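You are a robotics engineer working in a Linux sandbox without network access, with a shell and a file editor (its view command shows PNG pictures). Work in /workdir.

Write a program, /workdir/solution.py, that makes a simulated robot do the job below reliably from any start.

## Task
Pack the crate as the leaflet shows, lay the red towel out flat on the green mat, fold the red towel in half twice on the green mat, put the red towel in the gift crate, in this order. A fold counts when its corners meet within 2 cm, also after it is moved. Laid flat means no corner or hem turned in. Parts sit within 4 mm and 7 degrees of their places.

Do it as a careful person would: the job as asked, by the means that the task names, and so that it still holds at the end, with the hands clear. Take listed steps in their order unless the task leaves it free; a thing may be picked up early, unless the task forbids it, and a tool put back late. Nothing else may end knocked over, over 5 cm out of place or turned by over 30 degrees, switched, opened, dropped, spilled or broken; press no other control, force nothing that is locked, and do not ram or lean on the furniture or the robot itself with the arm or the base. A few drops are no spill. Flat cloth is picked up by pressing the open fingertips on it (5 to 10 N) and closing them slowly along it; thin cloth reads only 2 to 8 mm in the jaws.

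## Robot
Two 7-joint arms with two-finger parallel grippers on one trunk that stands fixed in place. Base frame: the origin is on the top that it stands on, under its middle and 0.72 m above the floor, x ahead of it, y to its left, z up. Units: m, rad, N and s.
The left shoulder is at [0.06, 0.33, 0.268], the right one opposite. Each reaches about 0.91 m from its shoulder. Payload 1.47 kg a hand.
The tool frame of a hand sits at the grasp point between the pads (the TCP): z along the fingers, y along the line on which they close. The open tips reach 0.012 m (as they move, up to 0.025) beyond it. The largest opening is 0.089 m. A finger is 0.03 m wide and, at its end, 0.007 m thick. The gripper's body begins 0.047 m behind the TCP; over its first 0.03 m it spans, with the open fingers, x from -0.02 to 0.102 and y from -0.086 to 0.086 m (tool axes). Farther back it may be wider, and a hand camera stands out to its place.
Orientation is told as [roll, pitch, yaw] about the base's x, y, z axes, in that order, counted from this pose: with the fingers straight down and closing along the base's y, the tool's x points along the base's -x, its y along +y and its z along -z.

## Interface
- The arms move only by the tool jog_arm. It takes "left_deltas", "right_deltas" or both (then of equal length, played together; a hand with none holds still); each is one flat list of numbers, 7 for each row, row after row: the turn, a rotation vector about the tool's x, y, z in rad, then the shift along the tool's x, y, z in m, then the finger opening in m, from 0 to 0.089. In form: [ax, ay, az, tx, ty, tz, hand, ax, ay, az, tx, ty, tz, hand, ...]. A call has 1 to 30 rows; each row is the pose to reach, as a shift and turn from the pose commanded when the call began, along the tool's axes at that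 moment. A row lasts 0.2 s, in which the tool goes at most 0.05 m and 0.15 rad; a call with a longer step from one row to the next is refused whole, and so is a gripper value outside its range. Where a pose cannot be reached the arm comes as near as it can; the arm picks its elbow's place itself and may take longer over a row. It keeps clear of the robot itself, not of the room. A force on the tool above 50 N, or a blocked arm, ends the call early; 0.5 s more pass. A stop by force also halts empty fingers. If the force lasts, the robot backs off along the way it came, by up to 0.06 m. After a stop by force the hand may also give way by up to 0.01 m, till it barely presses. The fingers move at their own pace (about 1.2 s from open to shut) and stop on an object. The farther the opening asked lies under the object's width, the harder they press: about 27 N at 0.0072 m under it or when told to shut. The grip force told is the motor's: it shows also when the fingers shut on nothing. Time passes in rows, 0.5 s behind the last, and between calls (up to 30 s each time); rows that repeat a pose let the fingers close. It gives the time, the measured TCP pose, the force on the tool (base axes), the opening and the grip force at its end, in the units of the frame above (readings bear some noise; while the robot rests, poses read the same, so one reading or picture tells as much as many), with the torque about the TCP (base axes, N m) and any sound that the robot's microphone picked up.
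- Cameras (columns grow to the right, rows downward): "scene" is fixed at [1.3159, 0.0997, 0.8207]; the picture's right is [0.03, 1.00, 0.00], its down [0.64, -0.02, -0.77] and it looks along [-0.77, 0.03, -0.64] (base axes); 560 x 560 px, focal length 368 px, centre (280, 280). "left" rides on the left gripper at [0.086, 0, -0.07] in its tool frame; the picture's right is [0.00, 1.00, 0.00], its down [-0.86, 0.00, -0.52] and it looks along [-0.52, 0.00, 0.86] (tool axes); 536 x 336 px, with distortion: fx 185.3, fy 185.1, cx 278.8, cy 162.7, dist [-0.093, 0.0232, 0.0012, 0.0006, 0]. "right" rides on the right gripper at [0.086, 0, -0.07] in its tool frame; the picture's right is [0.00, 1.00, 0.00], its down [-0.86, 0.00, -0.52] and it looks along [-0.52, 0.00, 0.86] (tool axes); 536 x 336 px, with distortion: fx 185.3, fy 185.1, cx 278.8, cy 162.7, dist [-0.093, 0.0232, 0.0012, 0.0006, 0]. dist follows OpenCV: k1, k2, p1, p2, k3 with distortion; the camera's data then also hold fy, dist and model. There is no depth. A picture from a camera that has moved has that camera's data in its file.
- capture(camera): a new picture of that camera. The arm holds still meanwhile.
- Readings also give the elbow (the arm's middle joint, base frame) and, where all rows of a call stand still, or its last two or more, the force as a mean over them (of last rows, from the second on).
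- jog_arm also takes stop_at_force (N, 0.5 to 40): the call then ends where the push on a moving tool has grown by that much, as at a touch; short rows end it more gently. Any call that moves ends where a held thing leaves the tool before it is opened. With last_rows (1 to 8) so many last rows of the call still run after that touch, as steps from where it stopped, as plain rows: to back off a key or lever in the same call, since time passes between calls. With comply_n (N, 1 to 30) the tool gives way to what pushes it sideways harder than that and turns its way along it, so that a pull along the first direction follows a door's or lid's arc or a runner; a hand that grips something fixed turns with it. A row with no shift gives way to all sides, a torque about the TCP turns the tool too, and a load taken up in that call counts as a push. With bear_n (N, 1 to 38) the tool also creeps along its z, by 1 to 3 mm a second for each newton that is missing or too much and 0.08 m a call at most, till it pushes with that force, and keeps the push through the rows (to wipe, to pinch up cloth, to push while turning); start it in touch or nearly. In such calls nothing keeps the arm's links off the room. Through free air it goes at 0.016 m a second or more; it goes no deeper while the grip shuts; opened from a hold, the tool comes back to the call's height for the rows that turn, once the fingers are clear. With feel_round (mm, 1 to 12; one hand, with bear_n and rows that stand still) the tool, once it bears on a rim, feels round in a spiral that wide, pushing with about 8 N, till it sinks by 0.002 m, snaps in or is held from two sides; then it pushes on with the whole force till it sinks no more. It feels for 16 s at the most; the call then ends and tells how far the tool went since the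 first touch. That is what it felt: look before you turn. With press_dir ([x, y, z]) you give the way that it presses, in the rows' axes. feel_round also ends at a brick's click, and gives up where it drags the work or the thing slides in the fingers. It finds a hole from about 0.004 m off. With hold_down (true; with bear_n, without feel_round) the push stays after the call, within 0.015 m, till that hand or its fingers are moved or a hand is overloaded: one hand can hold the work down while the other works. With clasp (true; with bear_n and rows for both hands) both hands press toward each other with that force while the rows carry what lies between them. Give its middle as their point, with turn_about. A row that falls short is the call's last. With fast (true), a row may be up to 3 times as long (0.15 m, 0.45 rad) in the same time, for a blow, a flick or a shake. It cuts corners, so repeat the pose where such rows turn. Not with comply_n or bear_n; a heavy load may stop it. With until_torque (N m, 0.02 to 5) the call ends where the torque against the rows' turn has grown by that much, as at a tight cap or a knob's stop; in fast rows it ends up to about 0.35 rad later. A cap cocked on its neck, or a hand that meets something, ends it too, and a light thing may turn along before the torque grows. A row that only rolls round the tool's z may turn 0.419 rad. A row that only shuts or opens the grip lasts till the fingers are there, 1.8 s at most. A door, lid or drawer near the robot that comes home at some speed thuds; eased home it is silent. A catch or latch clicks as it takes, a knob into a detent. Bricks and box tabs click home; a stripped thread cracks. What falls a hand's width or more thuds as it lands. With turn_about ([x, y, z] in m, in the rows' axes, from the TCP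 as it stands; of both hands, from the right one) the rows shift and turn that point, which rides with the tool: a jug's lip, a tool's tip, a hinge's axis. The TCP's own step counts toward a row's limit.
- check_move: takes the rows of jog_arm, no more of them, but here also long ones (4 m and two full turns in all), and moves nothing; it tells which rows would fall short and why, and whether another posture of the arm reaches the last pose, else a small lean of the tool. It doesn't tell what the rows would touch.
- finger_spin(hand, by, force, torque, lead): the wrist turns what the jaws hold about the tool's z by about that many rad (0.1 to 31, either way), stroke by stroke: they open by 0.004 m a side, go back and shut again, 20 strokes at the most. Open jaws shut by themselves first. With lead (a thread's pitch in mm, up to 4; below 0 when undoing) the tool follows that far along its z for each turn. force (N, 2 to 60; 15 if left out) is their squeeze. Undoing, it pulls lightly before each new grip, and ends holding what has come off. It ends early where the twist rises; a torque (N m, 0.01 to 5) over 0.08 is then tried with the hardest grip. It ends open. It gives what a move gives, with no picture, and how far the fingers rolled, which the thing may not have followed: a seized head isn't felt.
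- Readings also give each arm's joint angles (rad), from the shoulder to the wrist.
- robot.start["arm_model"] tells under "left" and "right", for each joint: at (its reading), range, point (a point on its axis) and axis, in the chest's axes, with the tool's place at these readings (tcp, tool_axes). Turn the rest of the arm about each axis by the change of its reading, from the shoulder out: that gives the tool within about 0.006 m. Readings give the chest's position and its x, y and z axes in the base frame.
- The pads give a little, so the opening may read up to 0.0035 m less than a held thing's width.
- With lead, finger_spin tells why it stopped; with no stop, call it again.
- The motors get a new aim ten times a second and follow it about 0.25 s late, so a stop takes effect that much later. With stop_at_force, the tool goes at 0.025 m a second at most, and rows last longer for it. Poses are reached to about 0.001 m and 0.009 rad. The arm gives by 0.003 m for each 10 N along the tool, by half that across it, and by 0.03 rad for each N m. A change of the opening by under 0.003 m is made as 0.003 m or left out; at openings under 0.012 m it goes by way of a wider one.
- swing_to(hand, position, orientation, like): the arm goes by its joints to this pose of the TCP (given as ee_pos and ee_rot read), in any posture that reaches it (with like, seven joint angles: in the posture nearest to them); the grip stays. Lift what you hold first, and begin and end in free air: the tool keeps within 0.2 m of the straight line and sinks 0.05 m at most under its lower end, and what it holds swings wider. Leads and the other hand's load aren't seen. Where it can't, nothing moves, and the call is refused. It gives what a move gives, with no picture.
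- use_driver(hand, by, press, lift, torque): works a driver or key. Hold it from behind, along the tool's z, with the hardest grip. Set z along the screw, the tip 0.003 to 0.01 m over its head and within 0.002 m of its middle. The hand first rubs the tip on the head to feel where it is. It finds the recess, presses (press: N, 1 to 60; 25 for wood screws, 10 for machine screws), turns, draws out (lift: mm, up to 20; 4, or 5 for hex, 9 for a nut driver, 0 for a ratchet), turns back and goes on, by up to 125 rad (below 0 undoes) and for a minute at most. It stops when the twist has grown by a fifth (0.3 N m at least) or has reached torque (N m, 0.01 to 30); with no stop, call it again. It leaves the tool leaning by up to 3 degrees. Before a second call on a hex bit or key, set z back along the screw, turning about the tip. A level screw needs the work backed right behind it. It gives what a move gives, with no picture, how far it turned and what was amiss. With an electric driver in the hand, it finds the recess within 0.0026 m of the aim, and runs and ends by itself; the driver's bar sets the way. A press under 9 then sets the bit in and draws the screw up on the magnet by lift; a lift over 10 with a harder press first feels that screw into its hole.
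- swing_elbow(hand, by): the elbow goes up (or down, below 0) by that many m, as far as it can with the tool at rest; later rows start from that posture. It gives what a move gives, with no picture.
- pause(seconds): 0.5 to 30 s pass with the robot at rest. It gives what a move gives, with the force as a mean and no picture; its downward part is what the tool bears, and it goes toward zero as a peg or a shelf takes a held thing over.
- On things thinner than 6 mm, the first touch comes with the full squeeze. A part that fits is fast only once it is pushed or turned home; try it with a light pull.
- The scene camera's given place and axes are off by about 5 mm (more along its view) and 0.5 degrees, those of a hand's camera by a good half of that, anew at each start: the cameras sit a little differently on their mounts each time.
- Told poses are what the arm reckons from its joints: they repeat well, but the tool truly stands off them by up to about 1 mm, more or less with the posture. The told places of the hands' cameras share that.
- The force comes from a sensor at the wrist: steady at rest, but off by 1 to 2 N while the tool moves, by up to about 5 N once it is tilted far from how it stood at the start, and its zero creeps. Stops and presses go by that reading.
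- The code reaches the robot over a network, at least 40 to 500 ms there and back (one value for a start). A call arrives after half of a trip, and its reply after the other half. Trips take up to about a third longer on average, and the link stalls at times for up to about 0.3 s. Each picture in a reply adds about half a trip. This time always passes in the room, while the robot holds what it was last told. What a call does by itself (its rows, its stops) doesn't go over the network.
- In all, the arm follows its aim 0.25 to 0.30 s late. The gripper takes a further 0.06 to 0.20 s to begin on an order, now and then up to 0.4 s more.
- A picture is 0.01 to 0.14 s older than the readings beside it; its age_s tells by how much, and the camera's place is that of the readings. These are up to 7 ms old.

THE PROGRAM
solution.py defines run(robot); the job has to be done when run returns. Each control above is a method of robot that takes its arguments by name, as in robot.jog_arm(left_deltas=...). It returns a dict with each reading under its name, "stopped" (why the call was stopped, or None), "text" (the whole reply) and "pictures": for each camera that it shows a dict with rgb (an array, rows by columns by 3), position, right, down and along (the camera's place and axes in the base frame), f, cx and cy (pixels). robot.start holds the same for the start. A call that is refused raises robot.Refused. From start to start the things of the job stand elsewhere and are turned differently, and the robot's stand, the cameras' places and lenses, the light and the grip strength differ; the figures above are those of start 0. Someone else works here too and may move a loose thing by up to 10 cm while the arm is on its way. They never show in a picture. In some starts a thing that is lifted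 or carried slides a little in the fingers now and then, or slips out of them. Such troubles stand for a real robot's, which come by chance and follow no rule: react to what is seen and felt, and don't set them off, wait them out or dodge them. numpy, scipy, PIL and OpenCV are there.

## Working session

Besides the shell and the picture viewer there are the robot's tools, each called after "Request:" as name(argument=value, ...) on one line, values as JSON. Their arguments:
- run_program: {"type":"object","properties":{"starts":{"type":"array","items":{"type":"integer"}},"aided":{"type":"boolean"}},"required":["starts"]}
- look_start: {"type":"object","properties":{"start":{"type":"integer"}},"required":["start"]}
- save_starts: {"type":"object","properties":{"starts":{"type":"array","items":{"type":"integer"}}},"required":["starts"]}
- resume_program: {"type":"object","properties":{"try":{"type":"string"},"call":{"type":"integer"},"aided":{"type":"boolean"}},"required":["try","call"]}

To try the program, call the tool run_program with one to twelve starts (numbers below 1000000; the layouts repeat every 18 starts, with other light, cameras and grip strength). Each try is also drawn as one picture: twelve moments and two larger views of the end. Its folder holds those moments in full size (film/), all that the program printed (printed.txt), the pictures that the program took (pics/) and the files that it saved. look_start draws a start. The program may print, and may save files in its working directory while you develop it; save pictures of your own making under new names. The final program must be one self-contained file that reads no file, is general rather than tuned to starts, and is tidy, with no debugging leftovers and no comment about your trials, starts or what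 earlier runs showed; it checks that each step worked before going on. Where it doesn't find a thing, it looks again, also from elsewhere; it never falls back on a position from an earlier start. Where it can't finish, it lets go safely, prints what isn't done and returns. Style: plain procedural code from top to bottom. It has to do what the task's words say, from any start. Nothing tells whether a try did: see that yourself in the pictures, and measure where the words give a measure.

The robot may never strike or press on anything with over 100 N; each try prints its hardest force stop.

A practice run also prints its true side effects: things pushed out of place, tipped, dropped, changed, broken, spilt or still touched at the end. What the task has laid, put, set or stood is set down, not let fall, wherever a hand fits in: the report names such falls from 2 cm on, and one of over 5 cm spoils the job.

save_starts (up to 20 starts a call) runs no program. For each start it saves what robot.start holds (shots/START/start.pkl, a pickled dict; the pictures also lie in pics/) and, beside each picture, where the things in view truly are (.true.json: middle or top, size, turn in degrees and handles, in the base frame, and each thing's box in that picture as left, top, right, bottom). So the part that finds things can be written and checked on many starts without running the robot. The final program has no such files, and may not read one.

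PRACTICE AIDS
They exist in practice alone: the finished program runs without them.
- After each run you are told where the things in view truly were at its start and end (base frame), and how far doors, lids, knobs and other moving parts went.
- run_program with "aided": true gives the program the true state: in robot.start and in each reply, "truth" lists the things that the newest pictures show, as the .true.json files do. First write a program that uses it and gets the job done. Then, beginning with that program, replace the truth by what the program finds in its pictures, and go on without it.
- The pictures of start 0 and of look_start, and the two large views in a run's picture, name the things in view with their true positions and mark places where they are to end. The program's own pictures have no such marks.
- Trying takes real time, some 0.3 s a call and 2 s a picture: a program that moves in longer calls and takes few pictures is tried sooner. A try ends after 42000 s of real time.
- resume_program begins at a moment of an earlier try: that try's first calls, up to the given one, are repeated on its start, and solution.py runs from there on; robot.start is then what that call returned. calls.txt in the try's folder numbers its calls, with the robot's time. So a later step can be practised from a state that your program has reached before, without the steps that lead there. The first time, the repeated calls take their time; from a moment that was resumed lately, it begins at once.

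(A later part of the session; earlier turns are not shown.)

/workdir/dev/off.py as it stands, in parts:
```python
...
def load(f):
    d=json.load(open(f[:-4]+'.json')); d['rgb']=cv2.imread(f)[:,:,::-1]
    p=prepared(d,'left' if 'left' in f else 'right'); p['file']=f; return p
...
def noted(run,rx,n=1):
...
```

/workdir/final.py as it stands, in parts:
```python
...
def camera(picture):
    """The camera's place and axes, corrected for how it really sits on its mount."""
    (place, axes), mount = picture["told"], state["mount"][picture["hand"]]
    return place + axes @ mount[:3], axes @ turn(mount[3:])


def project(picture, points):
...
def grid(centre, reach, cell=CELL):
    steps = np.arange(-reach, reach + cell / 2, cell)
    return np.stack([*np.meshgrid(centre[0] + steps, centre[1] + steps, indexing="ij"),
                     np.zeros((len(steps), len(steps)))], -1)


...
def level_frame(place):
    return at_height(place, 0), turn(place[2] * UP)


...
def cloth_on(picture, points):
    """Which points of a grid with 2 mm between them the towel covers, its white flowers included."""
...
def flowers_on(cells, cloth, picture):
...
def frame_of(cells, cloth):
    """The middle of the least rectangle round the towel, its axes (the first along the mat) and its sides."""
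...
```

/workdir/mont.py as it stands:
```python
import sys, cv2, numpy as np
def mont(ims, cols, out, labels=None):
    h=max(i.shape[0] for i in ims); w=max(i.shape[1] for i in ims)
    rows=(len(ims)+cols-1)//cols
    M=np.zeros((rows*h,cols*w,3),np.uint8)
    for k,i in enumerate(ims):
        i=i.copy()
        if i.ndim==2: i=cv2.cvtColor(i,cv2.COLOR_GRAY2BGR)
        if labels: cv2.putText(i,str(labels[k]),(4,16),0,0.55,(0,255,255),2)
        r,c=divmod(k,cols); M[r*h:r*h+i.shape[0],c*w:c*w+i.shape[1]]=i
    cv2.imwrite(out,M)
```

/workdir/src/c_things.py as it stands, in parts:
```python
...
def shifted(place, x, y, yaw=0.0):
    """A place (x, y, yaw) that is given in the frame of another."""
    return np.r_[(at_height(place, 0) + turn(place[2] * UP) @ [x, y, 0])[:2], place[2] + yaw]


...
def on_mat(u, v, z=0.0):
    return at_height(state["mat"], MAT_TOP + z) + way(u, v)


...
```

```bash
cd /workdir; sed -n 1,30p src/d_pack.py; sed -n 128,182p src/d_pack.py; sed -n 298,341p src/d_pack.py; sed -n 425,626p src/d_pack.py
```

```text
# ---------------------------------------------------------------- looking round

BEARINGS = {"left": (-0.7, 2.2), "right": (-0.9, 1.2)}      # within which a hand looks out over the table


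def look_along(hand, bearings):
    """Pictures from high up, leaning outward at these bearings from the hand's base."""
    pictures = []
    for bearing in np.clip(bearings, *BEARINGS[hand]):
        place = at_height(SHOULDER[hand] + 0.4 * along(bearing), SAFE_HEIGHT)
        travel(hand, place, tool_axes(bearing + np.pi, 0.6 * along(bearing)), SAFE_HEIGHT)
        pictures.append(look(hand))
    return pictures


def park(hand):
    bearing, distance = (1.31, 0.46) if hand == "left" else (-0.26, 0.33)
    place = at_height(SHOULDER[hand] + distance * along(bearing), SAFE_HEIGHT)
    if norm(aim(hand)[0] - place) > 0.01:
        travel(hand, place, tool_axes(bearing + np.pi), SAFE_HEIGHT)


def stand_by(hand):
    """Waits beside the mat, past the leaflet, from where the hand can go down on a straight way."""
    bearing = bearing_of(hand, state["mat"]) + (0.4 if hand == "left" else -0.4)
    place = at_height(SHOULDER[hand] + 0.5 * along(bearing), SAFE_HEIGHT)
    travel(hand, place, tool_axes(bearing + np.pi), min(aim(hand)[0][2] + 0.1, SAFE_HEIGHT))


def views_round(hand, place, z):
TIN_GRIP_DEPTH = 0.004


def holds_part(hand, width):
    return grip_force(hand) > 5 and abs(opening(hand) - width + 0.001) < 0.0028


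def grip_part(hand, name, width):
    set_fingers(hand, max(width - 0.008, 0.0))
    if not holds_part(hand, width):
        raise Trouble(f"the fingers missed the {name}")


def release(hand, slack=0.009):
    """Opens the fingers so little that a board cannot fall over between them, and draws them back."""
    set_fingers(hand, min(opening(hand) + slack, OPEN))
    move(hand, aim(hand)[0] - 0.07 * aim(hand)[1][:, 2], step=2 * slack)


def leaning(yaw, lean):
    """Fingers down, tipped toward the camera's side, so that the hand's body stays high."""
    return tool_axes(yaw, -lean * along(yaw))


def upright_pose(hand, name, place, z, lean):
    """A pose over a place, square to it, with the lean that keeps a held part upright."""
    yaws = place[2] + np.pi * np.arange(0, 2, 0.5 if name in TINS else 1)
    for yaw in sorted(yaws, key=lambda yaw: wrist_turn(hand, place, yaw)):
        low = at_height(place, 0.06), leaning(yaw, lean)
        if not cramped(hand, *low) and can_reach(hand, *low):
            return at_height(place, z), low[1]
    raise Trouble(f"the {hand} hand cannot set the {name} down there")


def stand(hand, name, place, floor, lean=0.0, height=None):
    """Lowers a held part onto a level top."""
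    travel(hand, *upright_pose(hand, name, place, floor + SIZES[name][2] + 0.028, lean), height)
    descend(hand, floor + 0.025, 3.0, step=0.002)


def stand_aside(hand, name, lean=0.0):
    """Leaves a held part on the near edge of the mat, where both hands reach it; gives that place."""
    place = np.r_[on_mat(-0.1, -0.14)[:2], state["mat"][2] + (name not in DIVIDERS) * np.pi / 2]
    park(OTHER[hand])
    stand(hand, name, place, MAT_TOP, lean)
    release(hand, 0.0045 if name in BOARDS else 0.009)
    note("stood", part(name))
    return place


# ---------------------------------------------------------------- boards

PLAY = 0.00075          # of a board in its slot, to each side
NOTCH_LEVEL = 0.028     # of a short divider's foot where its notch meets the long divider



def stands_in_place(name):
    """Looks at a board from over its edge and, while that leaves a doubt, from its sides."""
    outline, place, over = part_outline(name, SEATS[name]), place_in_crate(name), aim("left")[0]
    shown = False
    for aside in (0.0, -0.05, 0.05):
        move("left", over + aside * along(place[2] + np.pi / 2))
        seen, share = fit([look("left")], outline[outline[:, 0, 2] > RIM], edge_colour(name), place)
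        note("check", name, aside, (seen - place) * 1e3, round(share, 2), part(name))
        if share > 0.5 and norm((seen - place)[:2]) < 0.008:
            shown = True
            if name in DIVIDERS:
                return True
    return shown


def put_board(name, flip):
    """Sets a board into its slots. If it does not go in, it is stood on the crate's floor for a new grip."""
    below = SIZES[name][2] - GRIP_DEPTH
    z, height = DIVIDER_TOP + 0.022 + below, None
    for doubt in (0.0007, 0.0009, 0.0011, 0.0013):
        look_at_crate(lambda: grip_pose(place_in_crate(name), z, flip), height)
        note("hold", part(name), pose("left")[0])
        if slide_in(name, flip, doubt):
            break
        height = z
        stand("left", name, shifted(state["crate"], 0, BAY_Y, 0.45), FLOOR, height=height)
        set_fingers("left", 0.012)
        move("left", at_height(aim("left")[0], FLOOR + below))
        grip_part("left", name, BOARD_THICKNESS)
        note("regripped", part(name))
    else:
        raise Trouble(f"the {name} did not go in")
    release("left")
    if not stands_in_place(name):
        raise Trouble(f"the {name} does not stand in its place")


# ---------------------------------------------------------------- tins

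CLEAR_RIM = 0.62      # how clearly the rim of an upright tin's lid shows at least


# ---------------------------------------------------------------- a part that has been moved or has fallen

def hand_for(name, place):
    """The left hand packs; the right one fetches what is too far from it."""
    too_far = distance_of("left", place) > max(0.8 if name in TINS else 0.69, distance_of("right", place))
    return "right" if too_far else "left"


def locate(name, last_seen):
    """Looks for a part round the place where it was last; gives its middle and its axes."""
    twins = [other for other in SIZES if other != name and PART_COLOURS[other] == PART_COLOURS[name]]
    around = last_seen
    for number in range(6):
        hand = hand_for(name, around)
        park(OTHER[hand])
        pictures = views_over(hand, around)
        for picture, twin in product(pictures, twins):
            picture["free"] &= ~pixels_of(picture, part_outline(twin, state["feet"][twin]), state["places"][twin])
        score, middle, axes = spot_pose(pictures, name, around, 0.3 if name in TINS else 0.16)
        note("located", middle, axes[2], part(name))
        if name in TINS and abs(axes[2, 2]) > 0.9:
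            place, rim = refine_tin(pictures, name, middle, MAT_TOP)
            note("rim", place, round(rim, 2))
            if rim > CLEAR_RIM:
                return at_height(place, MAT_TOP + SIZES[name][2] / 2), np.eye(3)
        if score > 0.4 and norm((middle - around)[:2]) < 0.08:
            return middle, right_way_round(pictures, name, middle, axes)
        around = middle if score > 0.3 and number % 2 == 0 else last_seen + 0.1 * along(2.1 * number)
    raise Trouble(f"the {name} was not found")


def in_frame(frame, place, axes):
    return frame[0] + frame[1] @ place, frame[1] @ axes


def grips_from_above(name, up):
    """The width to grip, and the grips in a part's own frame, when its axis up points upward.

    A board that lies flat is taken by its edges. A part that does not stand keeps its top free.
    """
    size, flat = SIZES[name], up[1] != 0
    across = np.eye(3)[1 if not flat else 2 if name in DIVIDERS else 0]
    depth = 0.0065 if flat else 0.04 if name in TINS and up[0] else 0.027
    asides = [(0.017 - size[2] / 2) * (1 - up[2]) * UP + x * up[2] * along(0)
              for x in ([0.0, 0.03, -0.03] if "long" in name else [0.0])]
    if across[2]:
        offsets = [0.022, 0.05, 0.085] if "long" in name else [0.022]
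        asides = [side * x * along(0) for side in (1, -1) for x in offsets]
    back = size @ abs(up) / 2 - depth + tip_length(size @ across)
    return size @ across, [(aside + back * up, np.c_[np.cross(up, side * across), side * across, -up])
                           for aside in asides for side in (1, -1)]


def meetings(giver, name, grip):
    """The poses of both hands, leaning toward each other, in which the other one takes a part by its top."""
    up = -grip[1][:, 2]
    aside = np.sign(grip[0][0]) * min(abs(grip[0][0]) - 0.047, 0) * abs(up[1])
    top = np.array([aside, 0, SIZES[name][2] / 2 - GRIP_DEPTH])
    for slant, yaw in product((0.0, 0.3, 0.6, 0.9), (0.0, np.pi)):
        toward = JOINT_SENSE[giver] * way(np.cos(slant), np.sin(slant))
        a, b = unit(UP - toward), unit(UP + toward)
        frame = on_mat(-0.08, 0, 0.15), np.c_[a, b, np.cross(a, b)] @ [up, UP, np.cross(up, UP)]
        if tool_axes(yaw)[:, 0] @ up < 0.5:
            yield [(giver, *in_frame(frame, *grip)), (OTHER[giver], *in_frame(frame, top, tool_axes(yaw)))]


def strain(hand, place, axes):
    """Grows as a pose takes the wrist toward its stop, or the arm toward the ends of its reach."""
    wrist = place - WRIST * axes[:, 2]
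    turned, stretched = wrist_turn(hand, wrist, yaw_and_lean(axes)[0]), wrist_reach(hand, place, axes) - 0.45
    return (turned / 2.6) ** 6 + (stretched / 0.23) ** 6


def times_tried(place):
    return sum(norm((place - tried)[:2]) < 0.015 for tried in state["tried"])


def slide_clear(hand, middle):
    """Draws a board that lies flat toward open ground, with the fingertips on it."""
    goal = min(at_height(shifted(state["crate"], 0, BAY_Y), 0), on_mat(-0.1, -0.1), key=lambda spot: norm(spot - middle))
    travel(hand, middle + 0.075 * UP, aim(hand)[1], aim(hand)[0][2] + 0.02)
    set_fingers(hand, 0.008)
    descend(hand, middle[2], 3.0, step=0.003)
    move(hand, aim(hand)[0] + 0.03 * unit(at_height(goal - middle, 0)), step=0.003, bear_n=3.0)


def pick_up(hand, name, frame):
    """Picks up a part that leans or lies; gives the hand that holds it by its top in the end."""
    index = np.argmax([*abs(frame[1][2, :2]), frame[1][2, 2]])
    width, grips = grips_from_above(name, np.sign(frame[1][2, index]) * np.eye(3)[index])
    plans = [[(hand, *in_frame(frame, *grip)), *meeting]
             for grip in grips for meeting in ([[]] if index == 2 else meetings(hand, name, grip))]
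    plans.sort(key=lambda plan: sum(strain(*step) for step in plan) + 3 * times_tried(plan[0][1]))
    plan = next((plan for plan in plans[:10] if all(can_reach(*step) for step in plan)), None)
    if plan is None:
        raise Trouble(f"the {name} lies out of reach")
    _, place, axes = plan[0]
    note("plan", index, [(mm(step[1]), round(strain(*step), 2)) for step in plan])
    state["tried"].append(place)
    growth = (tip_length(width) - tip_length(width + 0.014) + 0.0003) * axes[:, 2]
    travel(hand, place - 0.04 * axes[:, 2], axes, width=width + 0.014)
    move(hand, place + growth, step=0.002, stop_at_force=3.0)
    note("short by", (place + growth - pose(hand)[0]) @ axes[:, 2], part(name))
    if (place + growth - pose(hand)[0]) @ axes[:, 2] > (0.012, 0.006, 0.018)[index]:
        if index == 1:
            slide_clear(hand, frame[0])
        raise Trouble(f"the fingers met something at the {name}")
    move(hand, aim(hand)[0] - growth)
    grip_part(hand, name, width)
    return hand if index == 2 else hand_over(name, *plan[1:])


def hand_over(name, giving, taking):
    taker, place, axes = taking
    travel(*giving)
    stand_by(taker)
    travel(taker, place - 0.07 * axes[:, 2], axes, 0.0, SIZES[name][1] + 0.024)
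    move(taker, place, step=0.005, stop_at_force=5.0)
    note("meeting", part(name), pose(taker)[0] - place)
    if norm(pose(taker)[0] - place) > 0.01:
        raise Trouble(f"the {name} could not be handed over")
    grip_part(taker, name, SIZES[name][1])
    release(OTHER[taker])
    return taker


def free_hands(name):
    """Draws the hands back after a trouble, sets down what they hold, and tells where the part was last."""
    busy = sorted(HANDS, key=lambda hand: aim(hand)[0][2])
    last_seen = aim(busy[0])[0]
    holder = next((hand for hand in busy if any(holds_part(hand, width) for width in SIZES[name])), None)
    for hand in busy:
        if hand != holder and aim(hand)[0][2] < SAFE_HEIGHT - 0.05:
            release(hand)
    if holder is None:
        return last_seen
    lean = norm(yaw_and_lean(aim(holder)[1])[1])
    return stand_aside(holder, name, lean if name in TINS and lean < 0.7 else 0.0)


def find_standing(name, last_seen):
    """Finds a part anew and, if it does not stand upright, stands it up."""
    for _ in range(3):
        frame = middle, axes = locate(name, last_seen)
        if axes[2, 2] > 0.996:
            state["places"][name] = np.r_[middle[:2], heading(axes[:, 0])]
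            state["feet"][name] = middle[2] - SIZES[name][2] / 2
            return
        last_seen = stand_aside(pick_up(hand_for(name, middle), name, frame), name)
    raise Trouble(f"the {name} could not be stood up")


# ---------------------------------------------------------------- packing the crate

def pack_part(name):
    place, goal = state["places"][name], place_in_crate(name)
    if norm(np.r_[(place - goal)[:2], state["feet"][name] - SEATS[name]]) < 0.003:
        return
    if hand_for(name, place) == "right":
        park("left")
        if name in BOARDS:
            take_board("right", name, state["mat"])
        find_standing(name, stand_aside("right", name, take_tin("right", name) if name in TINS else 0.0))
    park("right")
    if name in BOARDS:
        put_board(name, take_board("left", name, goal))
    else:
        put_tin(name, take_tin("left", name))


def pack_with_retries(name, last_seen=None):
    for tries_left in range(9, -1, -1):
        try:
            if last_seen is not None:
                find_standing(name, last_seen)
            pack_part(name)
            break
        except Trouble as trouble:
            note("TROUBLE", trouble)
            last_seen = free_hands(name)
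            if not tries_left:
                raise
            print("Once more:", trouble)
    state["places"][name], state["feet"][name] = place_in_crate(name), SEATS[name]
    state["tried"] = []


def find_parts(pictures):
    rack = find("rack with the dividers", spot_rack, pictures)[0]
    state["feet"] = {name: RACK_TOP if name in BOARDS else 0.0 for name in PLACES}
    for tin in TINS:
        state["places"][tin] = find(tin, lambda views: spot_tin(views, tin, (rack, 0.33)), pictures)
        note("found", tin, state["places"][tin])
    measure_boards(hand_for("long divider", rack), rack)


def pack_crate(pictures):
    """Puts the parts into the crate in the leaflet's order."""
    find_parts(pictures)
    for name in PLACES:
        pack_with_retries(name)
    state["places"] = {}
```

```bash
cd /workdir; cat dev/t4.py; cat dev/off.py; ls runs | tail -22; grep -h "FOLD\|SEE" runs/13[3-9]_*/log.txt runs/13[4-9]*/printed.txt | cut -c1-220 | head -50
```

```text
from off import *
rows=[]
for run in sys.argv[1:]:
    N=noted(run,r'^# (FLAT|FOLD|edge)',3); ims=[]
    def top(f,c,hu,hv,z,n=300):
        p=load(f); u=np.linspace(hu,-hu,int(n*hu/hv)); v=np.linspace(hv,-hv,n)
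        P=on_mat(*c,z)+u[None,:,None]*way(1,0)+v[:,None,None]*way(0,1); uv=project(p,P).astype(np.float32)
        return cv2.remap(cv2.imread(f),uv[...,0],uv[...,1],cv2.INTER_CUBIC)
    g=lambda k:[n for n in N if k in n[0]]
    ims=[top(g('FLAT')[0][2][0],(-0.01,0.035),0.22,0.165,0.002),top(g('FOLD')[0][2][-1],(-0.12,0.015),0.128,0.096,0.005),top(g('edge')[0][2][-1],(-0.12,0.015),0.128,0.096,0.005),top(g('FOLD')[-1][2][-1],(0.39,0.065),0.128,0.096,0.008)]
    rows.append(np.hstack(ims))
cv2.imwrite('/workdir/viz/a.png',np.vstack(rows))
import sys; sys.path.insert(0,'/workdir')
from dev.h import *
import json,os
from mont import mont
state.update(mount={h:np.zeros(6) for h in HANDS},gains={h:np.ones(3) for h in HANDS})
def load(f):
    d=json.load(open(f[:-4]+'.json')); d['rgb']=cv2.imread(f)[:,:,::-1]
    p=prepared(d,'left' if 'left' in f else 'right'); p['file']=f; return p
def loadrun(run): return [load(f) for f in sorted(glob.glob(f'/workdir/runs/{run}/pics/*.png')) if 'scene' not in f]
def truth(s):
    T={}
    for f in glob.glob(f'/workdir/shots/{s%18}/pics/*.true.json'):
        for t in json.load(open(f))['things']:
            p=np.array(t.get('centre',t.get('top'))); L=T.setdefault(t['name'],[])
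            if not any(np.allclose(p,q) for q in L): L.append(p)
    return T
def overlay(pic,items,sc=2):
    im=cv2.resize(pic['rgb'][:,:,::-1].clip(0,255).astype(np.uint8),None,fx=sc,fy=sc,interpolation=cv2.INTER_CUBIC)
    for outline,frame,colour in items:
        v,f,q,n,w=find_edges(pic,outline,frame,colour,1.5); uv=project(pic,frame[0]+outline[:,0]@frame[1].T)
        for a,b,o in zip(uv[v],q[v],f[v]):
            cv2.circle(im,tuple(np.round((a+.5)*sc-.5).astype(int).tolist()),1,(255,0,0),-1)
            if o: cv2.circle(im,tuple(np.round((b+.5)*sc-.5).astype(int).tolist()),1,(0,0,255),-1)
    return im
def noted(run,rx,n=1):
    "for each note that matches: (line, call, files of the last n captures)"
    fs=sorted(glob.glob(f'/workdir/runs/{run}/pics/*.png'),key=lambda f:int(os.path.basename(f).split('_')[0]))[3:]; k=0; out=[]
    cal=f'/workdir/dev/cal/{run.split("start")[1]}.pkl'
    cal=f'/workdir/runs/{run}/cal.pkl' if os.path.exists(f'/workdir/runs/{run}/cal.pkl') else cal
    if os.path.exists(cal): state.update(pickle.load(open(cal,'rb')))
    for l in open(f'/workdir/runs/{run}/log.txt'):
        if l[:1].isdigit(): call=int(l.split()[0]); k+=l.split()[1]=='capture'
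        elif re.search(rx,l): out.append((l.strip(),call,fs[k-n:k]))
    return out
def bgr(p): return p['rgb'][:,:,::-1].clip(0,255).astype(np.uint8)
class R:
    def note(s,*a): print(*a[2:],end=' ')
state['robot']=R(); state['chance']=np.random.default_rng(0)
132_start1013
132_start1015
132_start1016
132_start1017
133_start1008
133_start1010
133_start1011
133_start1012
133_start1013
133_start1014
133_start1015
133_start1016
133_start1017
133_start1018
133_start1020
133_start1021
134_start1020
135_start1020
136_start1020
137_start1020
138_start1020
139_start1020
# FOLD (-119,19,0) [-0.0002 -0.0018] 0.999 [0.004  0.0077 0.0041 0.0038] ('(-221,77,1) (1,-1,3) (-3,0,5) (1,1,13)', 12, 0.019)
# SEE clamped ('(-221,77,1) (-1,-1,3) (-4,-1,5) (4,1,13)', 13, 0.041) 0.0032
# SEE 0.295 ('(-97,110,1) (0,0,3) (-1,-1,5) (18,9,13)', 23, 0.055) 0.0032
# SEE 0.185 ('(27,123,1) (0,0,3) (-1,-1,5) (20,8,13)', 25, 0.09) 0.0032
# SEE 0.065 ('(142,123,1) (1,-1,3) (-1,-2,5) (21,7,14)', 26, 0.092) 0.0032
# SEE 0.02 ('(190,124,1) (0,0,3) (0,-1,4) (16,8,15)', 23, 0.084) 0.0032
# SEE -0.025 ('(265,130,30) (2,-1,33) (6,-3,39) (8,5,28)', 14, 0.076) 0.0032
# SEE -0.072 ('(276,125,3) (1,1,4) (-1,-1,7) (24,8,15)', 28, 0.057) 0.0032
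# SEE -0.085 ('(286,124,3) (1,1,4) (-1,-1,7) (23,8,15)', 27, 0.044) 0.0032
# SEE free ('(286,124,3) (1,1,4) (-1,-2,7) (23,8,15)', 27, 0.03) 0.036
# FOLD (388,64,0) [0.0037 0.0025] 0.973 [0.007 0.001 0.001 0.012] ('(286,124,3) (1,1,4) (-1,-2,7) (23,8,15)', 27, 0.03)
# SEE stroked ('(286,124,3) (1,1,4) (-1,-2,7) (23,8,15)', 27, 0.03) 0.0
# FOLD (-118,18,0) [ 0.0003 -0.0027] 0.999 [0.0043 0.0074 0.0029 0.0023] ('(-219,76,1) (-3,-3,5) (-5,-1,7) (-1,2,12)', 11, 0.019)
# SEE clamped ('(-219,76,1) (-3,-3,5) (-5,-1,6) (1,1,12)', 11, 0.043) 0.0122
# SEE 0.295 ('(-98,101,1) (-1,-3,4) (-4,-2,6) (13,4,17)', 21, 0.054) 0.0122
# SEE 0.185 ('(29,119,1) (-2,-2,4) (-4,-2,6) (13,2,17)', 21, 0.088) 0.0122
# SEE 0.065 ('(144,120,1) (-1,-3,4) (-3,-3,7) (15,4,13)', 20, 0.089) 0.0122
# SEE 0.02 ('(188,121,1) (-2,-2,4) (-4,-2,5) (10,3,17)', 19, 0.081) 0.0122
# SEE -0.025 ('(267,125,33) (0,-1,38) (0,-4,47) (10,4,37)', 16, 0.074) 0.0122
# SEE -0.072 ('(274,123,3) (-1,-1,6) (-1,-1,9) (18,5,16)', 22, 0.054) 0.0122
# SEE -0.085 ('(284,122,3) (-1,-1,6) (-1,-2,9) (18,5,16)', 22, 0.04) 0.0122
# SEE free ('(284,122,3) (-1,-1,6) (-1,-2,9) (18,5,16)', 22, 0.029) 0.0358
# FOLD (385,61,0) [0.0008 0.0004] 0.975 [0.0051 0.002  0.0023 0.0069] ('(284,122,3) (-1,-1,6) (-1,-2,9) (18,5,16)', 22, 0.029)
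# SEE stroked ('(284,122,3) (-1,-1,6) (-1,-2,9) (18,5,16)', 22, 0.029) 0.0
# FOLD (-121,17,0) [0.0031 0.002 ] 0.993 [0.008  0.0105 0.005  0.0042] ('(-219,77,1) (5,-16,3) (4,4,17) (3,4,24)', 29, 0.027)
# SEE clamped ('(-219,77,1) (5,-16,3) (4,4,17) (4,5,24)', 30, 0.04) 0.0121
# SEE 0.295 ('(-98,98,1) (7,-14,3) (4,4,13) (15,9,16)', 28, 0.052) 0.0121
# SEE 0.185 ('(29,115,1) (6,-14,3) (4,4,13) (16,8,16)', 28, 0.087) 0.0121
# SEE 0.065 ('(143,118,1) (6,-14,3) (4,4,12) (16,8,15)', 27, 0.088) 0.0121
# SEE 0.02 ('(188,119,1) (4,-16,3) (1,4,6) (11,8,15)', 29, 0.081) 0.0121
# SEE -0.025 ('(268,122,33) (7,-8,39) (17,3,42) (19,9,39)', 22, 0.073) 0.0121
# SEE -0.072 ('(274,119,3) (0,-7,9) (3,4,14) (18,11,14)', 25, 0.052) 0.0121
# SEE -0.085 ('(284,117,3) (-1,-6,9) (2,5,14) (17,11,14)', 25, 0.037) 0.0121
# SEE free ('(284,117,3) (-1,-6,9) (2,5,14) (17,11,14)', 25, 0.026) 0.036
# FOLD (387,62,0) [0.001  0.0048] 0.969 [0.0061 0.0056 0.0022 0.0158] ('(284,117,3) (-1,-6,9) (2,5,14) (17,11,14)', 25, 0.026)
# SEE stroked ('(284,117,3) (-1,-6,9) (1,6,11) (16,11,13)', 24, 0.025) 0.0
# FOLD (-121,16,0) [ 0.0016 -0.0019] 0.995 [0.0037 0.009  0.0044 0.0026] ('(-219,76,1) (-1,-1,5) (1,-2,6) (-4,0,10)', 10, 0.022)
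# SEE clamped ('(-219,76,1) (-2,-1,5) (1,-2,8) (3,1,13)', 12, 0.045) 0.0032
# SEE 0.295 ('(-93,109,1) (-1,-1,5) (6,0,7) (21,17,11)', 29, 0.059) 0.0032
# SEE 0.185 ('(32,125,1) (-1,0,5) (8,1,7) (25,17,10)', 32, 0.091) 0.0032
# SEE 0.065 ('(149,126,1) (-2,-1,5) (9,1,7) (26,18,10)', 34, 0.094) 0.0032
# SEE 0.02 ('(195,127,1) (-1,0,4) (8,0,5) (22,16,16)', 31, 0.088) 0.0032
# SEE -0.025 ('(268,131,32) (2,-1,36) (4,1,29) (11,18,18)', 27, 0.076) 0.0032
# SEE -0.072 ('(280,128,3) (-1,0,7) (11,2,9) (29,19,11)', 36, 0.058) 0.0032
# SEE -0.085 ('(290,129,3) (-1,-1,7) (11,2,9) (29,19,11)', 36, 0.046) 0.0032
# SEE free ('(292,129,3) (-1,0,7) (11,2,9) (29,19,11)', 36, 0.041) 0.036
# FOLD (393,67,0) [0.006  0.0093] 0.976 [0.0089 0.0077 0.0031 0.0082] ('(292,129,3) (-1,0,7) (11,2,9) (29,19,11)', 36, 0.041)
# SEE stroked ('(269,105,4) (3,6,13) (1,4,14) (-1,18,19)', 23, 0.059) 0.0
# FOLD (-122,15,0) [ 0.0023 -0.0009] 0.995 [0.004  0.0139 0.0037 0.0049] ('(-216,74,1) (-6,-1,1) (-6,-8,10) (-4,-1,17)', 17, 0.042)
# SEE clamped ('(-216,74,1) (-6,-1,1) (-6,-8,10) (-4,-2,16)', 16, 0.041) 0.0047
```

```bash
cd /workdir/dev; python t4.py 133_start1008 133_start1010 133_start1016 133_start1020 >/dev/null; ls ../runs/139_start1020 ../runs/139_start1020/pics; cat trial.py; cat queue.txt
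```

```text
../runs/139_start1020:
calls.txt
film
film.png
log.txt
pics
printed.txt
solution.py

../runs/139_start1020/pics:
452_left.json
452_left.png
453_left.json
453_left.png
459_left.json
459_left.png
464_left.json
464_left.png
467_left.json
467_left.png
468_left.json
468_left.png
ORD={1020:[1,2,3,0]}.get(START,[0,1,2,3])
def rel():
    t=thing('red towel'); c=np.array([toM(p) for p in t[0]['own_corners']])[ORD]*1e3
    return ' '.join('(%d,%d,%d)'%tuple(p) for p in np.round(np.r_[c[:1],c[1:]-c[0]*[1,1,0]])), round(max(norm(a-b) for a in c for b in c)), t[0]['top_z']
def see(tag):
    look("left"); note("SEE", tag, rel(), opening("left"), grip_force("left"))
def true(k): return np.array(thing('red towel')[0]['own_corners'][ORD[k]])
def clamp(b, tilts=(0,0), ridge=0.013, lift=0.0065, press=6.5, fixed=False):
    out=unit(way(1,0.085)); far=np.cross(out,UP); pin=on_mat(-0.024,0.023)-b*out; span=b+0.008
    def row(width,tilt,z):
        axes=tool_axes(heading(-far),-tilt*out); c=axes[:,1]*np.sign(axes[:,1]@out)
        return at_height(pin,z)+width/2*c-tip_length(width)*axes[:,2],axes,width
    approach("left",*row(span,tilts[0],0.045)); touch_mat("left",0.025)
    z=0.045+aim("left")[0][2]-row(span,tilts[0],0.045)[0][2]
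    ws=[span,span,*np.linspace(span,ridge,6),ridge]; ts=[tilts[0]]*2+list(np.linspace(*tilts,6))+[tilts[1]]
    low=lambda w,t:max((w+0.007)*np.sin(t)-0.003,0)
    play({"left":[row(w,t,z+low(w,t)-low(span,tilts[0])) for w,t in zip(ws,ts)]},bear_n=press,press_dir=list(-aim("left")[1][2]))
    see("ridge")
    rise("left",aim("left")[0][2]+lift); shut_on_cloth("left"); rise("left",aim("left")[0][2]+0.01); see("clamped")
    if opening("left")>0.001:
        carry({"left":(at_height(aim("left")[0]+0.05*out,0.06),tool_axes(heading(-far),-0.1*out))},0.015); see("drawn")
def over(path):
    for x,z,lean,step in path:
        place, yaw = at_height(shifted(state["crate"], x, BAY_Y), z), state["crate"][2]
        carry({"left": (place, reaching("left", place, along(yaw + np.pi / 2), lean * along(yaw)))}, step); see(x)
    let_go(["left"],0.036); see("free")
OLD=((0.295, 0.06, 0.1, 0.02), (0.185, 0.095, 0.25, 0.02), (0.065, 0.095, 0.25, 0.015), (-0.025, 0.08, 0.25, 0.012), (-0.072, 0.06, 0.1, 0.01), (-0.085, 0.046, 0.0, 0.008))
def drag(at,by,touch=1.0,up=0.0):
    axes=tool_axes(heading(way(0,-1))); travel("left",at_height(at,0.06),axes,0.1,0.0)
    descend("left",0.028,touch,step=0.001); note("touch",pose("left")[0],force("left"))
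    if up: move("left",aim("left")[0]+up*UP)
    move("left",aim("left")[0]+at_height(by,0),step=0.003); note("dragged",force("left")); rise("left",0.1); see("drag")
def run(robot):
    r=resumed(robot); state['asked']['left']=opening('left') if opening('left')>0.015 else 0.0
    guarded(lambda robot: exec(variant(),globals()))(robot)
```

View /workdir/viz/a.png

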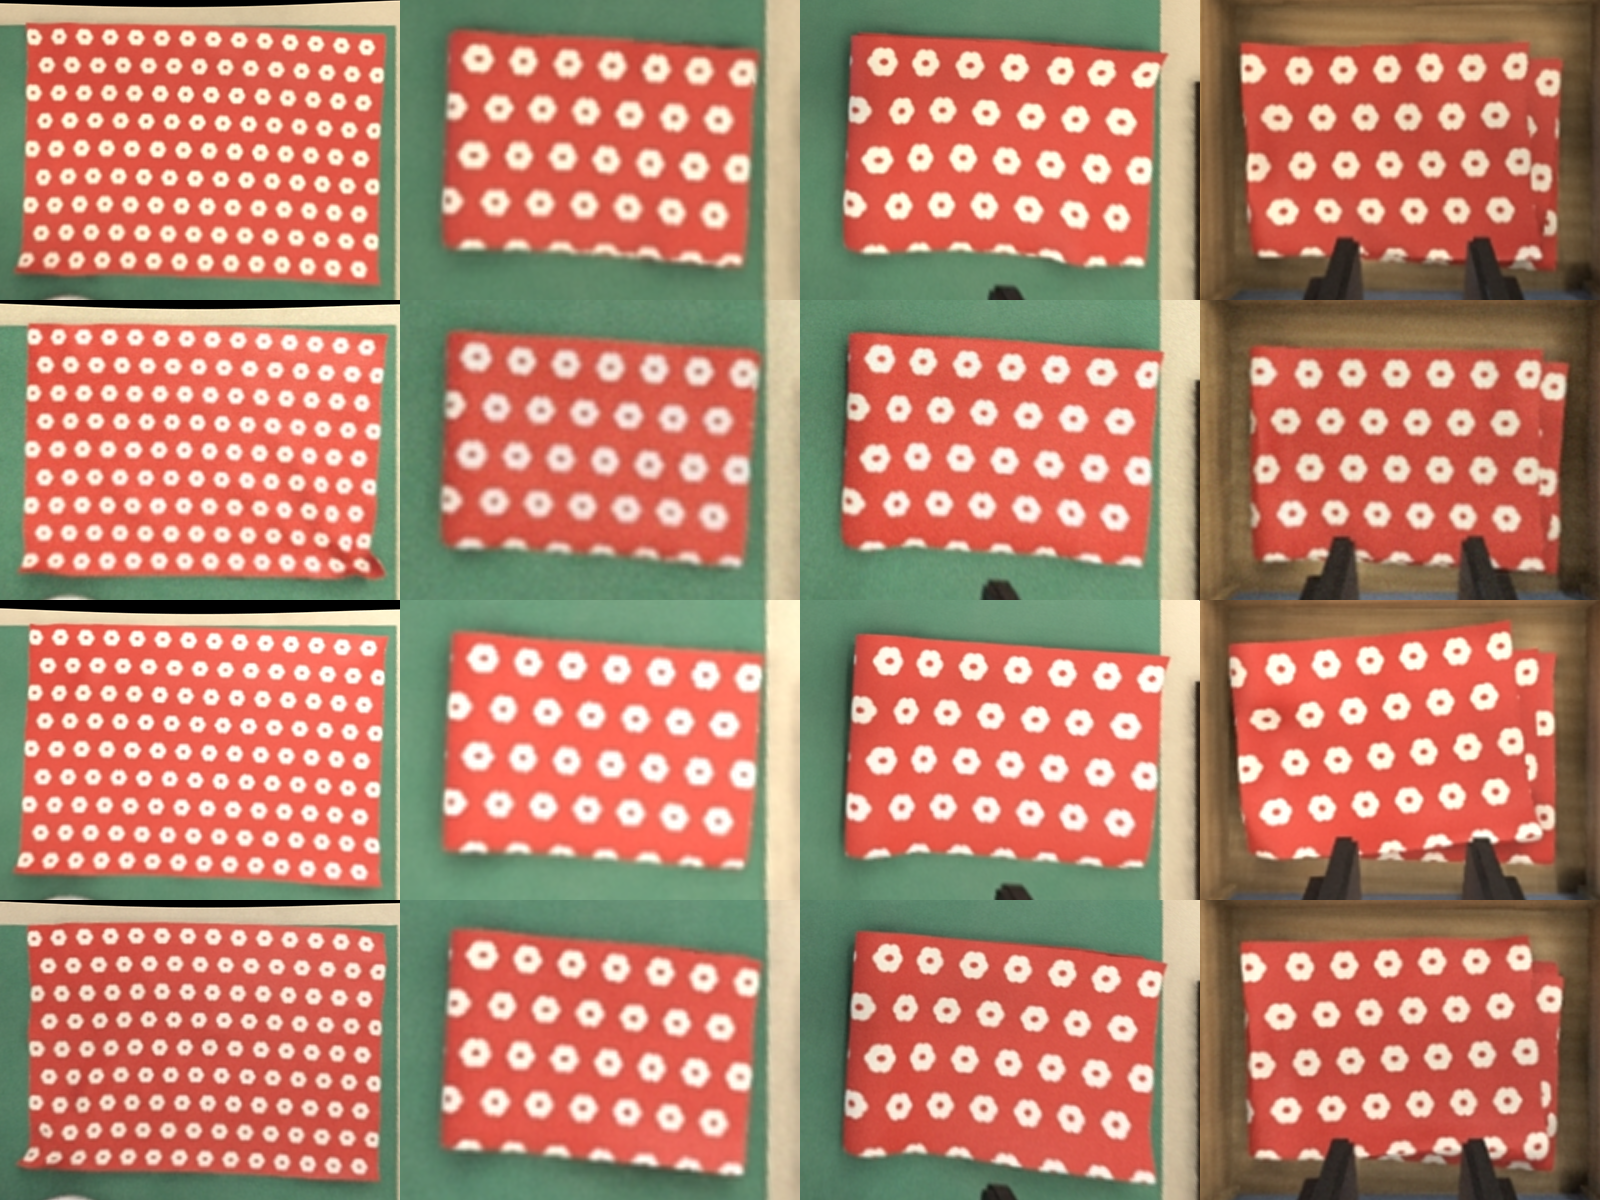

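```bash
cd /workdir; grep -h "^#" runs/139_start1020/log.txt | cut -c1-160; grep -h "^#" runs/134_start1020/log.txt | tail -4 | cut -c1-160; ls runs/134_start1020/pics | grep png | tr '\n' ' '; cat > dev/t8.py <<'E'
from off import *
def open_corner(cells, cloth, picture):
    axes = frame_of(cells, cloth)[1]
    corner = cells[cloth][np.argmax(cells[cloth] @ axes.T @ (-1, 0.35))]
    return corner, (flowers_on(cells, cloth, picture) - corner) @ axes.T @ (1, 1j)
def top_shift(before, after):
    near = before[abs(before) < 0.085]
    def share(guess):
        u, v, angle = guess
        apart = abs((near * np.exp(1j * angle) + complex(u, v))[:, None] - after).min(1)
        return np.exp(-(apart / 0.006) ** 2).mean()
    best = max(product(np.arange(-0.004, 0.025, 0.002), np.arange(-0.012, 0.023, 0.002), np.arange(-0.12, 0.13, 0.03)), key=share)
    return np.array(best), share(best), len(near)
def matmap(f):
    p=load(f); cells=grid(on_mat(0,0.035),0.4,MAP_CELL)+(MAT_TOP+0.002)*UP; return cells,cloth_on(p,cells),p
def baymap(f):
    p=load(f); cells=grid(level_frame(shifted(state["crate"],0,BAY_Y))[0],0.2,MAP_CELL)+(FLOOR+0.006)*UP; return cells,cloth_on(p,cells),p
if __name__=='__main__':
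  for s in (1008,1010,1014,1016,1017,1020):
    N=noted(f'133_start{s}',r'^# FOLD',1)
    a=open_corner(*matmap(N[0][2][-1])); b=open_corner(*baymap(N[-1][2][-1]))
    print(s,mm(a[0]),mm(b[0]),top_shift(a[1],b[1]),N[0][0].split("('")[1],N[-1][0].split("('")[1])
  for f in sorted(glob.glob('/workdir/runs/139_start1020/pics/*.png')):
    b=open_corner(*baymap(f)); print(f[-12:],mm(camera(load(f))[0]),mm(b[0]),top_shift(a[1],b[1]))
E
cd dev; python t8.py
```

```text
# variant see("start"); drag(true(3)+way(0.055,-0.05),true(1)-true(3)); drag(true(3)+way(0.055,-0.05),true(1)-true(3)); bay_map()
# SEE start ('(284,114,3) (0,-4,7) (-3,-11,7) (23,21,7)', 41, 0.024) 0.0355 0.0
# touch [0.0951 0.6864 0.0348] [0.2 0.5 1. ]
# dragged [0.  0.5 0.5]
# SEE drag ('(276,102,3) (1,-4,7) (-4,-14,6) (8,4,12)', 23, 0.027) 0.0 23.0
# touch [0.0897 0.6499 0.0332] [-0.1  0.   1.6]
# dragged [0.  0.9 0.9]
# SEE drag ('(274,100,3) (1,-4,7) (-4,-13,6) (5,-1,14)', 17, 0.027) 0.0 22.9
# crate [  35.4721  657.3872 5495.6431] 0.9
# SEE -0.072 ('(273,115,3) (1,-4,7) (-3,-11,7) (24,21,7)', 42, 0.054) 0.0104 28.2
# SEE -0.085 ('(284,114,3) (0,-4,7) (-3,-11,7) (23,21,7)', 41, 0.04) 0.0104 27.5
# SEE free ('(284,114,3) (0,-4,7) (-3,-11,7) (23,21,7)', 41, 0.024) 0.0355 0.2
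# crate [  35.4596  657.3571 5495.6793] 0.91
419_left.png 424_left.png 428_left.png 430_left.png 432_left.png 435_left.png 437_left.png 439_left.png 442_left.png 444_left.png 447_left.png 450_left.png 451_left.png 1008 (-221,78,2) (287,122,8) (array([ 0.022,  0.01 , -0.03 ]), np.float64(0.953104570396742), 7) (-221,77,1) (1,-1,3) (-3,0,5) (1,1,13)', 12, 0.019) (286,124,3) (1,1,4) (-1,-2,7) (23,8,15)', 27, 0.03)
1010 (-222,76,2) (282,119,8) (array([0.016, 0.006, 0.03 ]), np.float64(0.9503916469441445), 7) (-219,76,1) (-3,-3,5) (-5,-1,7) (-1,2,12)', 11, 0.019) (284,122,3) (-1,-1,6) (-1,-2,9) (18,5,16)', 22, 0.029)
1014 (-223,81,2) (284,122,8) (array([0.016, 0.006, 0.   ]), np.float64(0.9170590983497949), 7) (-219,77,1) (5,-16,3) (4,4,17) (3,4,24)', 29, 0.027) (284,117,3) (-1,-6,9) (2,5,14) (17,11,14)', 25, 0.026)
1016 (-223,75,2) (295,138,8) (array([ 0.024,  0.008, -0.06 ]), np.float64(0.8885027279610285), 7) (-219,76,1) (-1,-1,5) (1,-2,6) (-4,0,10)', 10, 0.022) (292,129,3) (-1,0,7) (11,2,9) (29,19,11)', 36, 0.041)
1017 (-223,71,2) (295,128,8) (array([ 0.022, -0.002,  0.09 ]), np.float64(0.8703502583433023), 7) (-216,74,1) (-6,-1,1) (-6,-8,10) (-4,-1,17)', 17, 0.042) (295,132,3) (-3,0,5) (-2,-9,8) (63,-1,15)', 67, 0.039)
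1020 (-222,71,2) (291,134,8) (array([ 0.018,  0.004, -0.06 ]), np.float64(0.9128156578297978), 7) (-217,76,1) (-1,-3,4) (-5,-9,5) (-6,-5,10)', 12, 0.022) (288,123,3) (0,-4,7) (-3,-11,7) (20,16,8)', 35, 0.025)
452_left.png (382,63,226) (283,103,8) (array([0.008, 0.   , 0.   ]), np.float64(0.8905663968142593), 7)
453_left.png (382,63,226) (283,103,8) (array([0.008, 0.   , 0.   ]), np.float64(0.8902311911606099), 7)
459_left.png (337,144,166) (274,88,8) (array([ 0.014,  0.016, -0.03 ]), np.float64(0.9268442004899567), 7)
464_left.png (331,133,167) (272,86,8) (array([ 0.012,  0.01 , -0.03 ]), np.float64(0.923351450706959), 7)
467_left.png (382,63,226) (272,86,8) (array([ 0.012,  0.01 , -0.03 ]), np.float64(0.9412599539212898), 7)
468_left.png (382,63,226) (272,86,8) (array([ 0.012,  0.01 , -0.03 ]), np.float64(0.9432099258185632), 7)
```

```bash
cd /workdir/dev; cat > t9.py <<'E'
from off import *
def top(f,c,hu,hv,z,n=360):
    p=load(f); u=np.linspace(hu,-hu,int(n*hu/hv)); v=np.linspace(hv,-hv,n)
    P=on_mat(*c,z)+u[None,:,None]*way(1,0)+v[:,None,None]*way(0,1); uv=project(p,P).astype(np.float32)
    return cv2.remap(cv2.imread(f),uv[...,0],uv[...,1],cv2.INTER_CUBIC)
if __name__=='__main__':
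    ims=[]
    for s in (1017,1014):
        N=noted(f'133_start{s}',r'^# (FOLD|edge)',1)
        ims+=[top(N[0][2][-1],(-0.12,0.015),0.128,0.096,0.005),top(N[1][2][-1],(-0.12,0.015),0.128,0.096,0.005),top(N[-1][2][-1],(0.39,0.065),0.128,0.096,0.008)]
    noted('133_start1020','xxxx')
    ims+=[top(f'/workdir/runs/139_start1020/pics/{k}_left.png',(0.39,0.065),0.128,0.096,0.008) for k in (452,459,468)]
    cv2.imwrite('/workdir/viz/a.png',np.vstack([np.hstack(ims[k:k+3]) for k in (0,3,6)]))
E
python t9.py
```

```text
(no output)
```

View /workdir/viz/a.png

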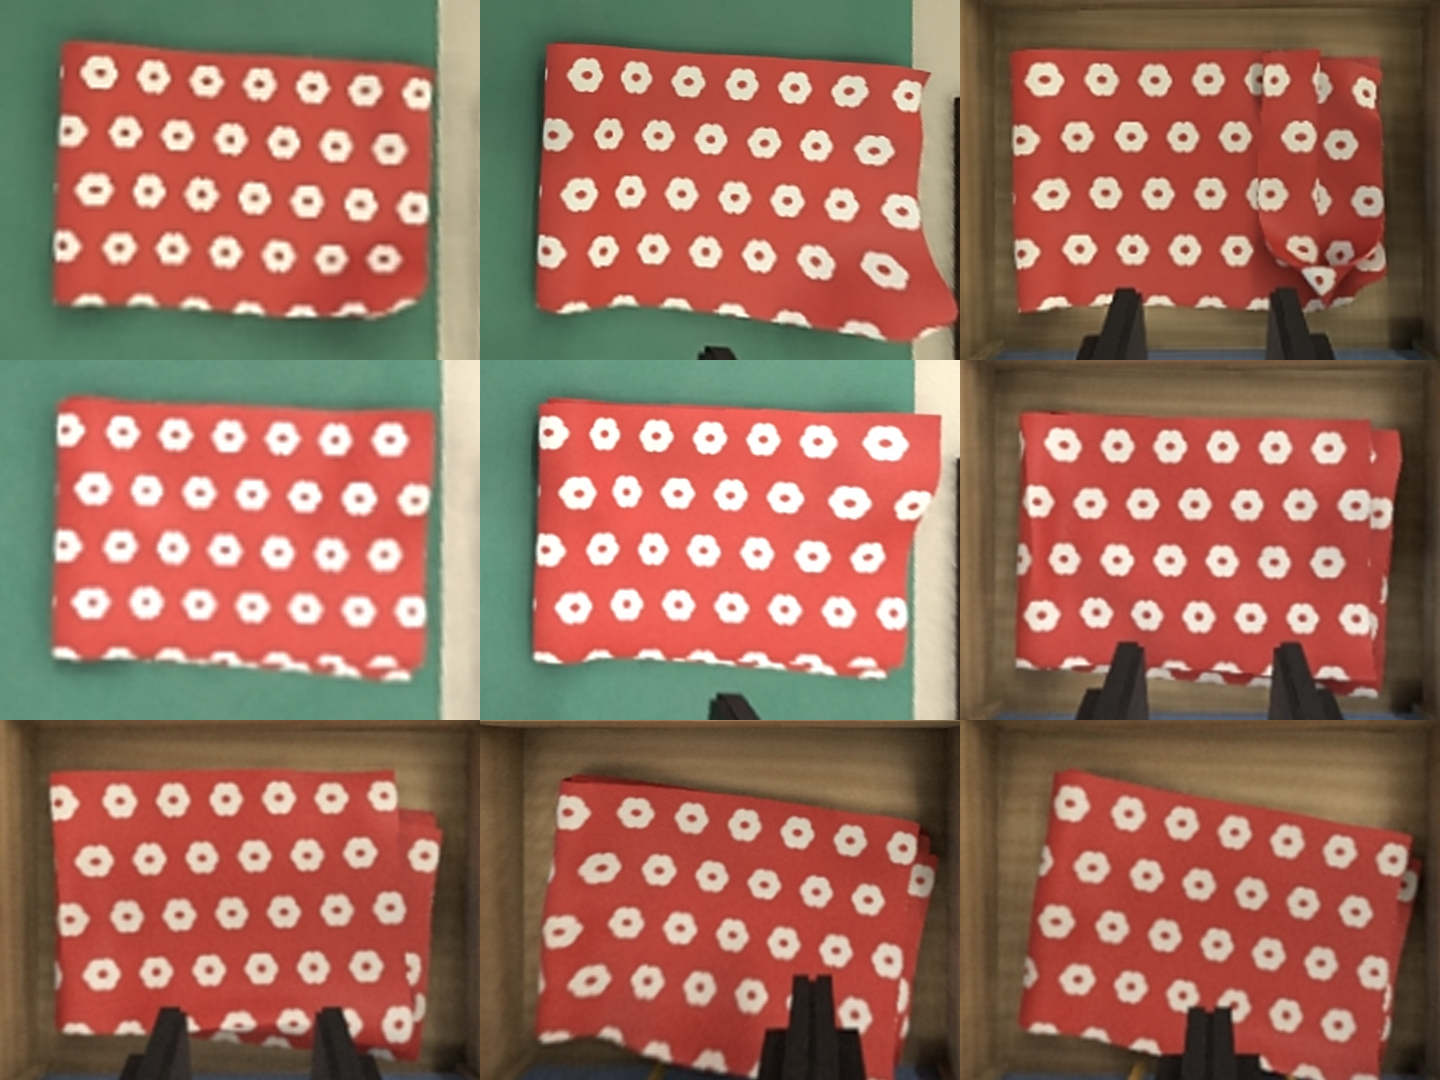

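```bash
cd /workdir/dev; python - <<'E'
s=open('t8.py').read()
s=s.replace("near = before[abs(before) < 0.085]","near = before[(before.real < 0.14) & (before.imag > -0.122)]").replace("np.arange(-0.012, 0.023, 0.002)","np.arange(-0.016, 0.037, 0.002)").replace("np.arange(-0.12, 0.13, 0.03)","np.arange(-0.12, 0.13, 0.02)").replace("return np.array(best), share(best), len(near)","u,v,angle=best; return np.array(best), round(share(best),2), np.sort(np.round(1e3*abs((near * np.exp(1j * angle) + complex(u, v))[:, None] - after).min(1)).astype(int))")
open('t8.py','w').write(s)
E
time python t8.py
```

```text
1008 (-221,78,2) (287,122,8) (array([ 0.02,  0.01, -0.02]), np.float64(0.92), array([1, 1, 1, 1, 1, 1, 1, 1, 1, 1, 2, 2, 2, 2, 2, 2, 2, 3, 3, 4])) (-221,77,1) (1,-1,3) (-3,0,5) (1,1,13)', 12, 0.019) (286,124,3) (1,1,4) (-1,-2,7) (23,8,15)', 27, 0.03)
1010 (-222,76,2) (282,119,8) (array([0.014, 0.006, 0.02 ]), np.float64(0.92), array([0, 1, 1, 1, 1, 1, 1, 1, 1, 2, 2, 2, 2, 2, 2, 2, 2, 3, 3, 4])) (-219,76,1) (-3,-3,5) (-5,-1,7) (-1,2,12)', 11, 0.019) (284,122,3) (-1,-1,6) (-1,-2,9) (18,5,16)', 22, 0.029)
1014 (-223,81,2) (284,122,8) (array([0.014, 0.006, 0.   ]), np.float64(0.94), array([0, 1, 1, 1, 1, 1, 1, 1, 1, 1, 1, 1, 1, 1, 1, 2, 2, 2, 3, 4])) (-219,77,1) (5,-16,3) (4,4,17) (3,4,24)', 29, 0.027) (284,117,3) (-1,-6,9) (2,5,14) (17,11,14)', 25, 0.026)
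1016 (-223,75,2) (295,138,8) (array([ 0.024,  0.008, -0.08 ]), np.float64(0.92), array([0, 0, 0, 0, 1, 1, 1, 1, 1, 1, 1, 1, 2, 2, 2, 2, 2, 3, 3, 5])) (-219,76,1) (-1,-1,5) (1,-2,6) (-4,0,10)', 10, 0.022) (292,129,3) (-1,0,7) (11,2,9) (29,19,11)', 36, 0.041)
1017 (-223,71,2) (295,128,8) (array([0.024, 0.   , 0.02 ]), np.float64(0.87), array([0, 1, 1, 1, 1, 2, 2, 2, 2, 2, 2, 2, 2, 2, 3, 3, 3, 3, 4, 5])) (-216,74,1) (-6,-1,1) (-6,-8,10) (-4,-1,17)', 17, 0.042) (295,132,3) (-3,0,5) (-2,-9,8) (63,-1,15)', 67, 0.039)
1020 (-222,71,2) (291,134,8) (array([ 0.016,  0.004, -0.06 ]), np.float64(0.93), array([0, 1, 1, 1, 1, 1, 1, 1, 1, 1, 1, 1, 1, 1, 1, 2, 2, 3, 4, 4])) (-217,76,1) (-1,-3,4) (-5,-9,5) (-6,-5,10)', 12, 0.022) (288,123,3) (0,-4,7) (-3,-11,7) (20,16,8)', 35, 0.025)
452_left.png (382,63,226) (283,103,8) (array([ 0.024,  0.032, -0.04 ]), np.float64(0.94), array([0, 0, 1, 1, 1, 1, 1, 1, 1, 1, 1, 1, 1, 1, 1, 2, 2, 3, 3, 4]))
453_left.png (382,63,226) (283,103,8) (array([ 0.024,  0.032, -0.04 ]), np.float64(0.94), array([0, 0, 1, 1, 1, 1, 1, 1, 1, 1, 1, 1, 1, 1, 1, 2, 2, 3, 3, 4]))
459_left.png (337,144,166) (274,88,8) (array([ 0.014,  0.016, -0.02 ]), np.float64(0.89), array([ 0,  0,  1,  1,  1,  1,  1,  1,  1,  1,  1,  1,  2,  2,  2,  2,  2,  2,  3, 28]))
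464_left.png (331,133,167) (272,86,8) (array([ 0.01,  0.01, -0.02]), np.float64(0.89), array([ 0,  0,  1,  1,  1,  1,  1,  1,  1,  1,  1,  2,  2,  2,  2,  2,  2,  2,  3, 28]))
467_left.png (382,63,226) (272,86,8) (array([ 0.01,  0.01, -0.02]), np.float64(0.94), array([0, 0, 1, 1, 1, 1, 1, 1, 1, 1, 1, 1, 1, 2, 2, 2, 2, 2, 2, 3]))
468_left.png (382,63,226) (272,86,8) (array([ 0.012,  0.012, -0.04 ]), np.float64(0.95), array([0, 0, 0, 1, 1, 1, 1, 1, 1, 1, 1, 1, 1, 1, 2, 2, 2, 2, 2, 3]))
real	0m1.770s
user	0m1.856s
sys	0m0.136s
```

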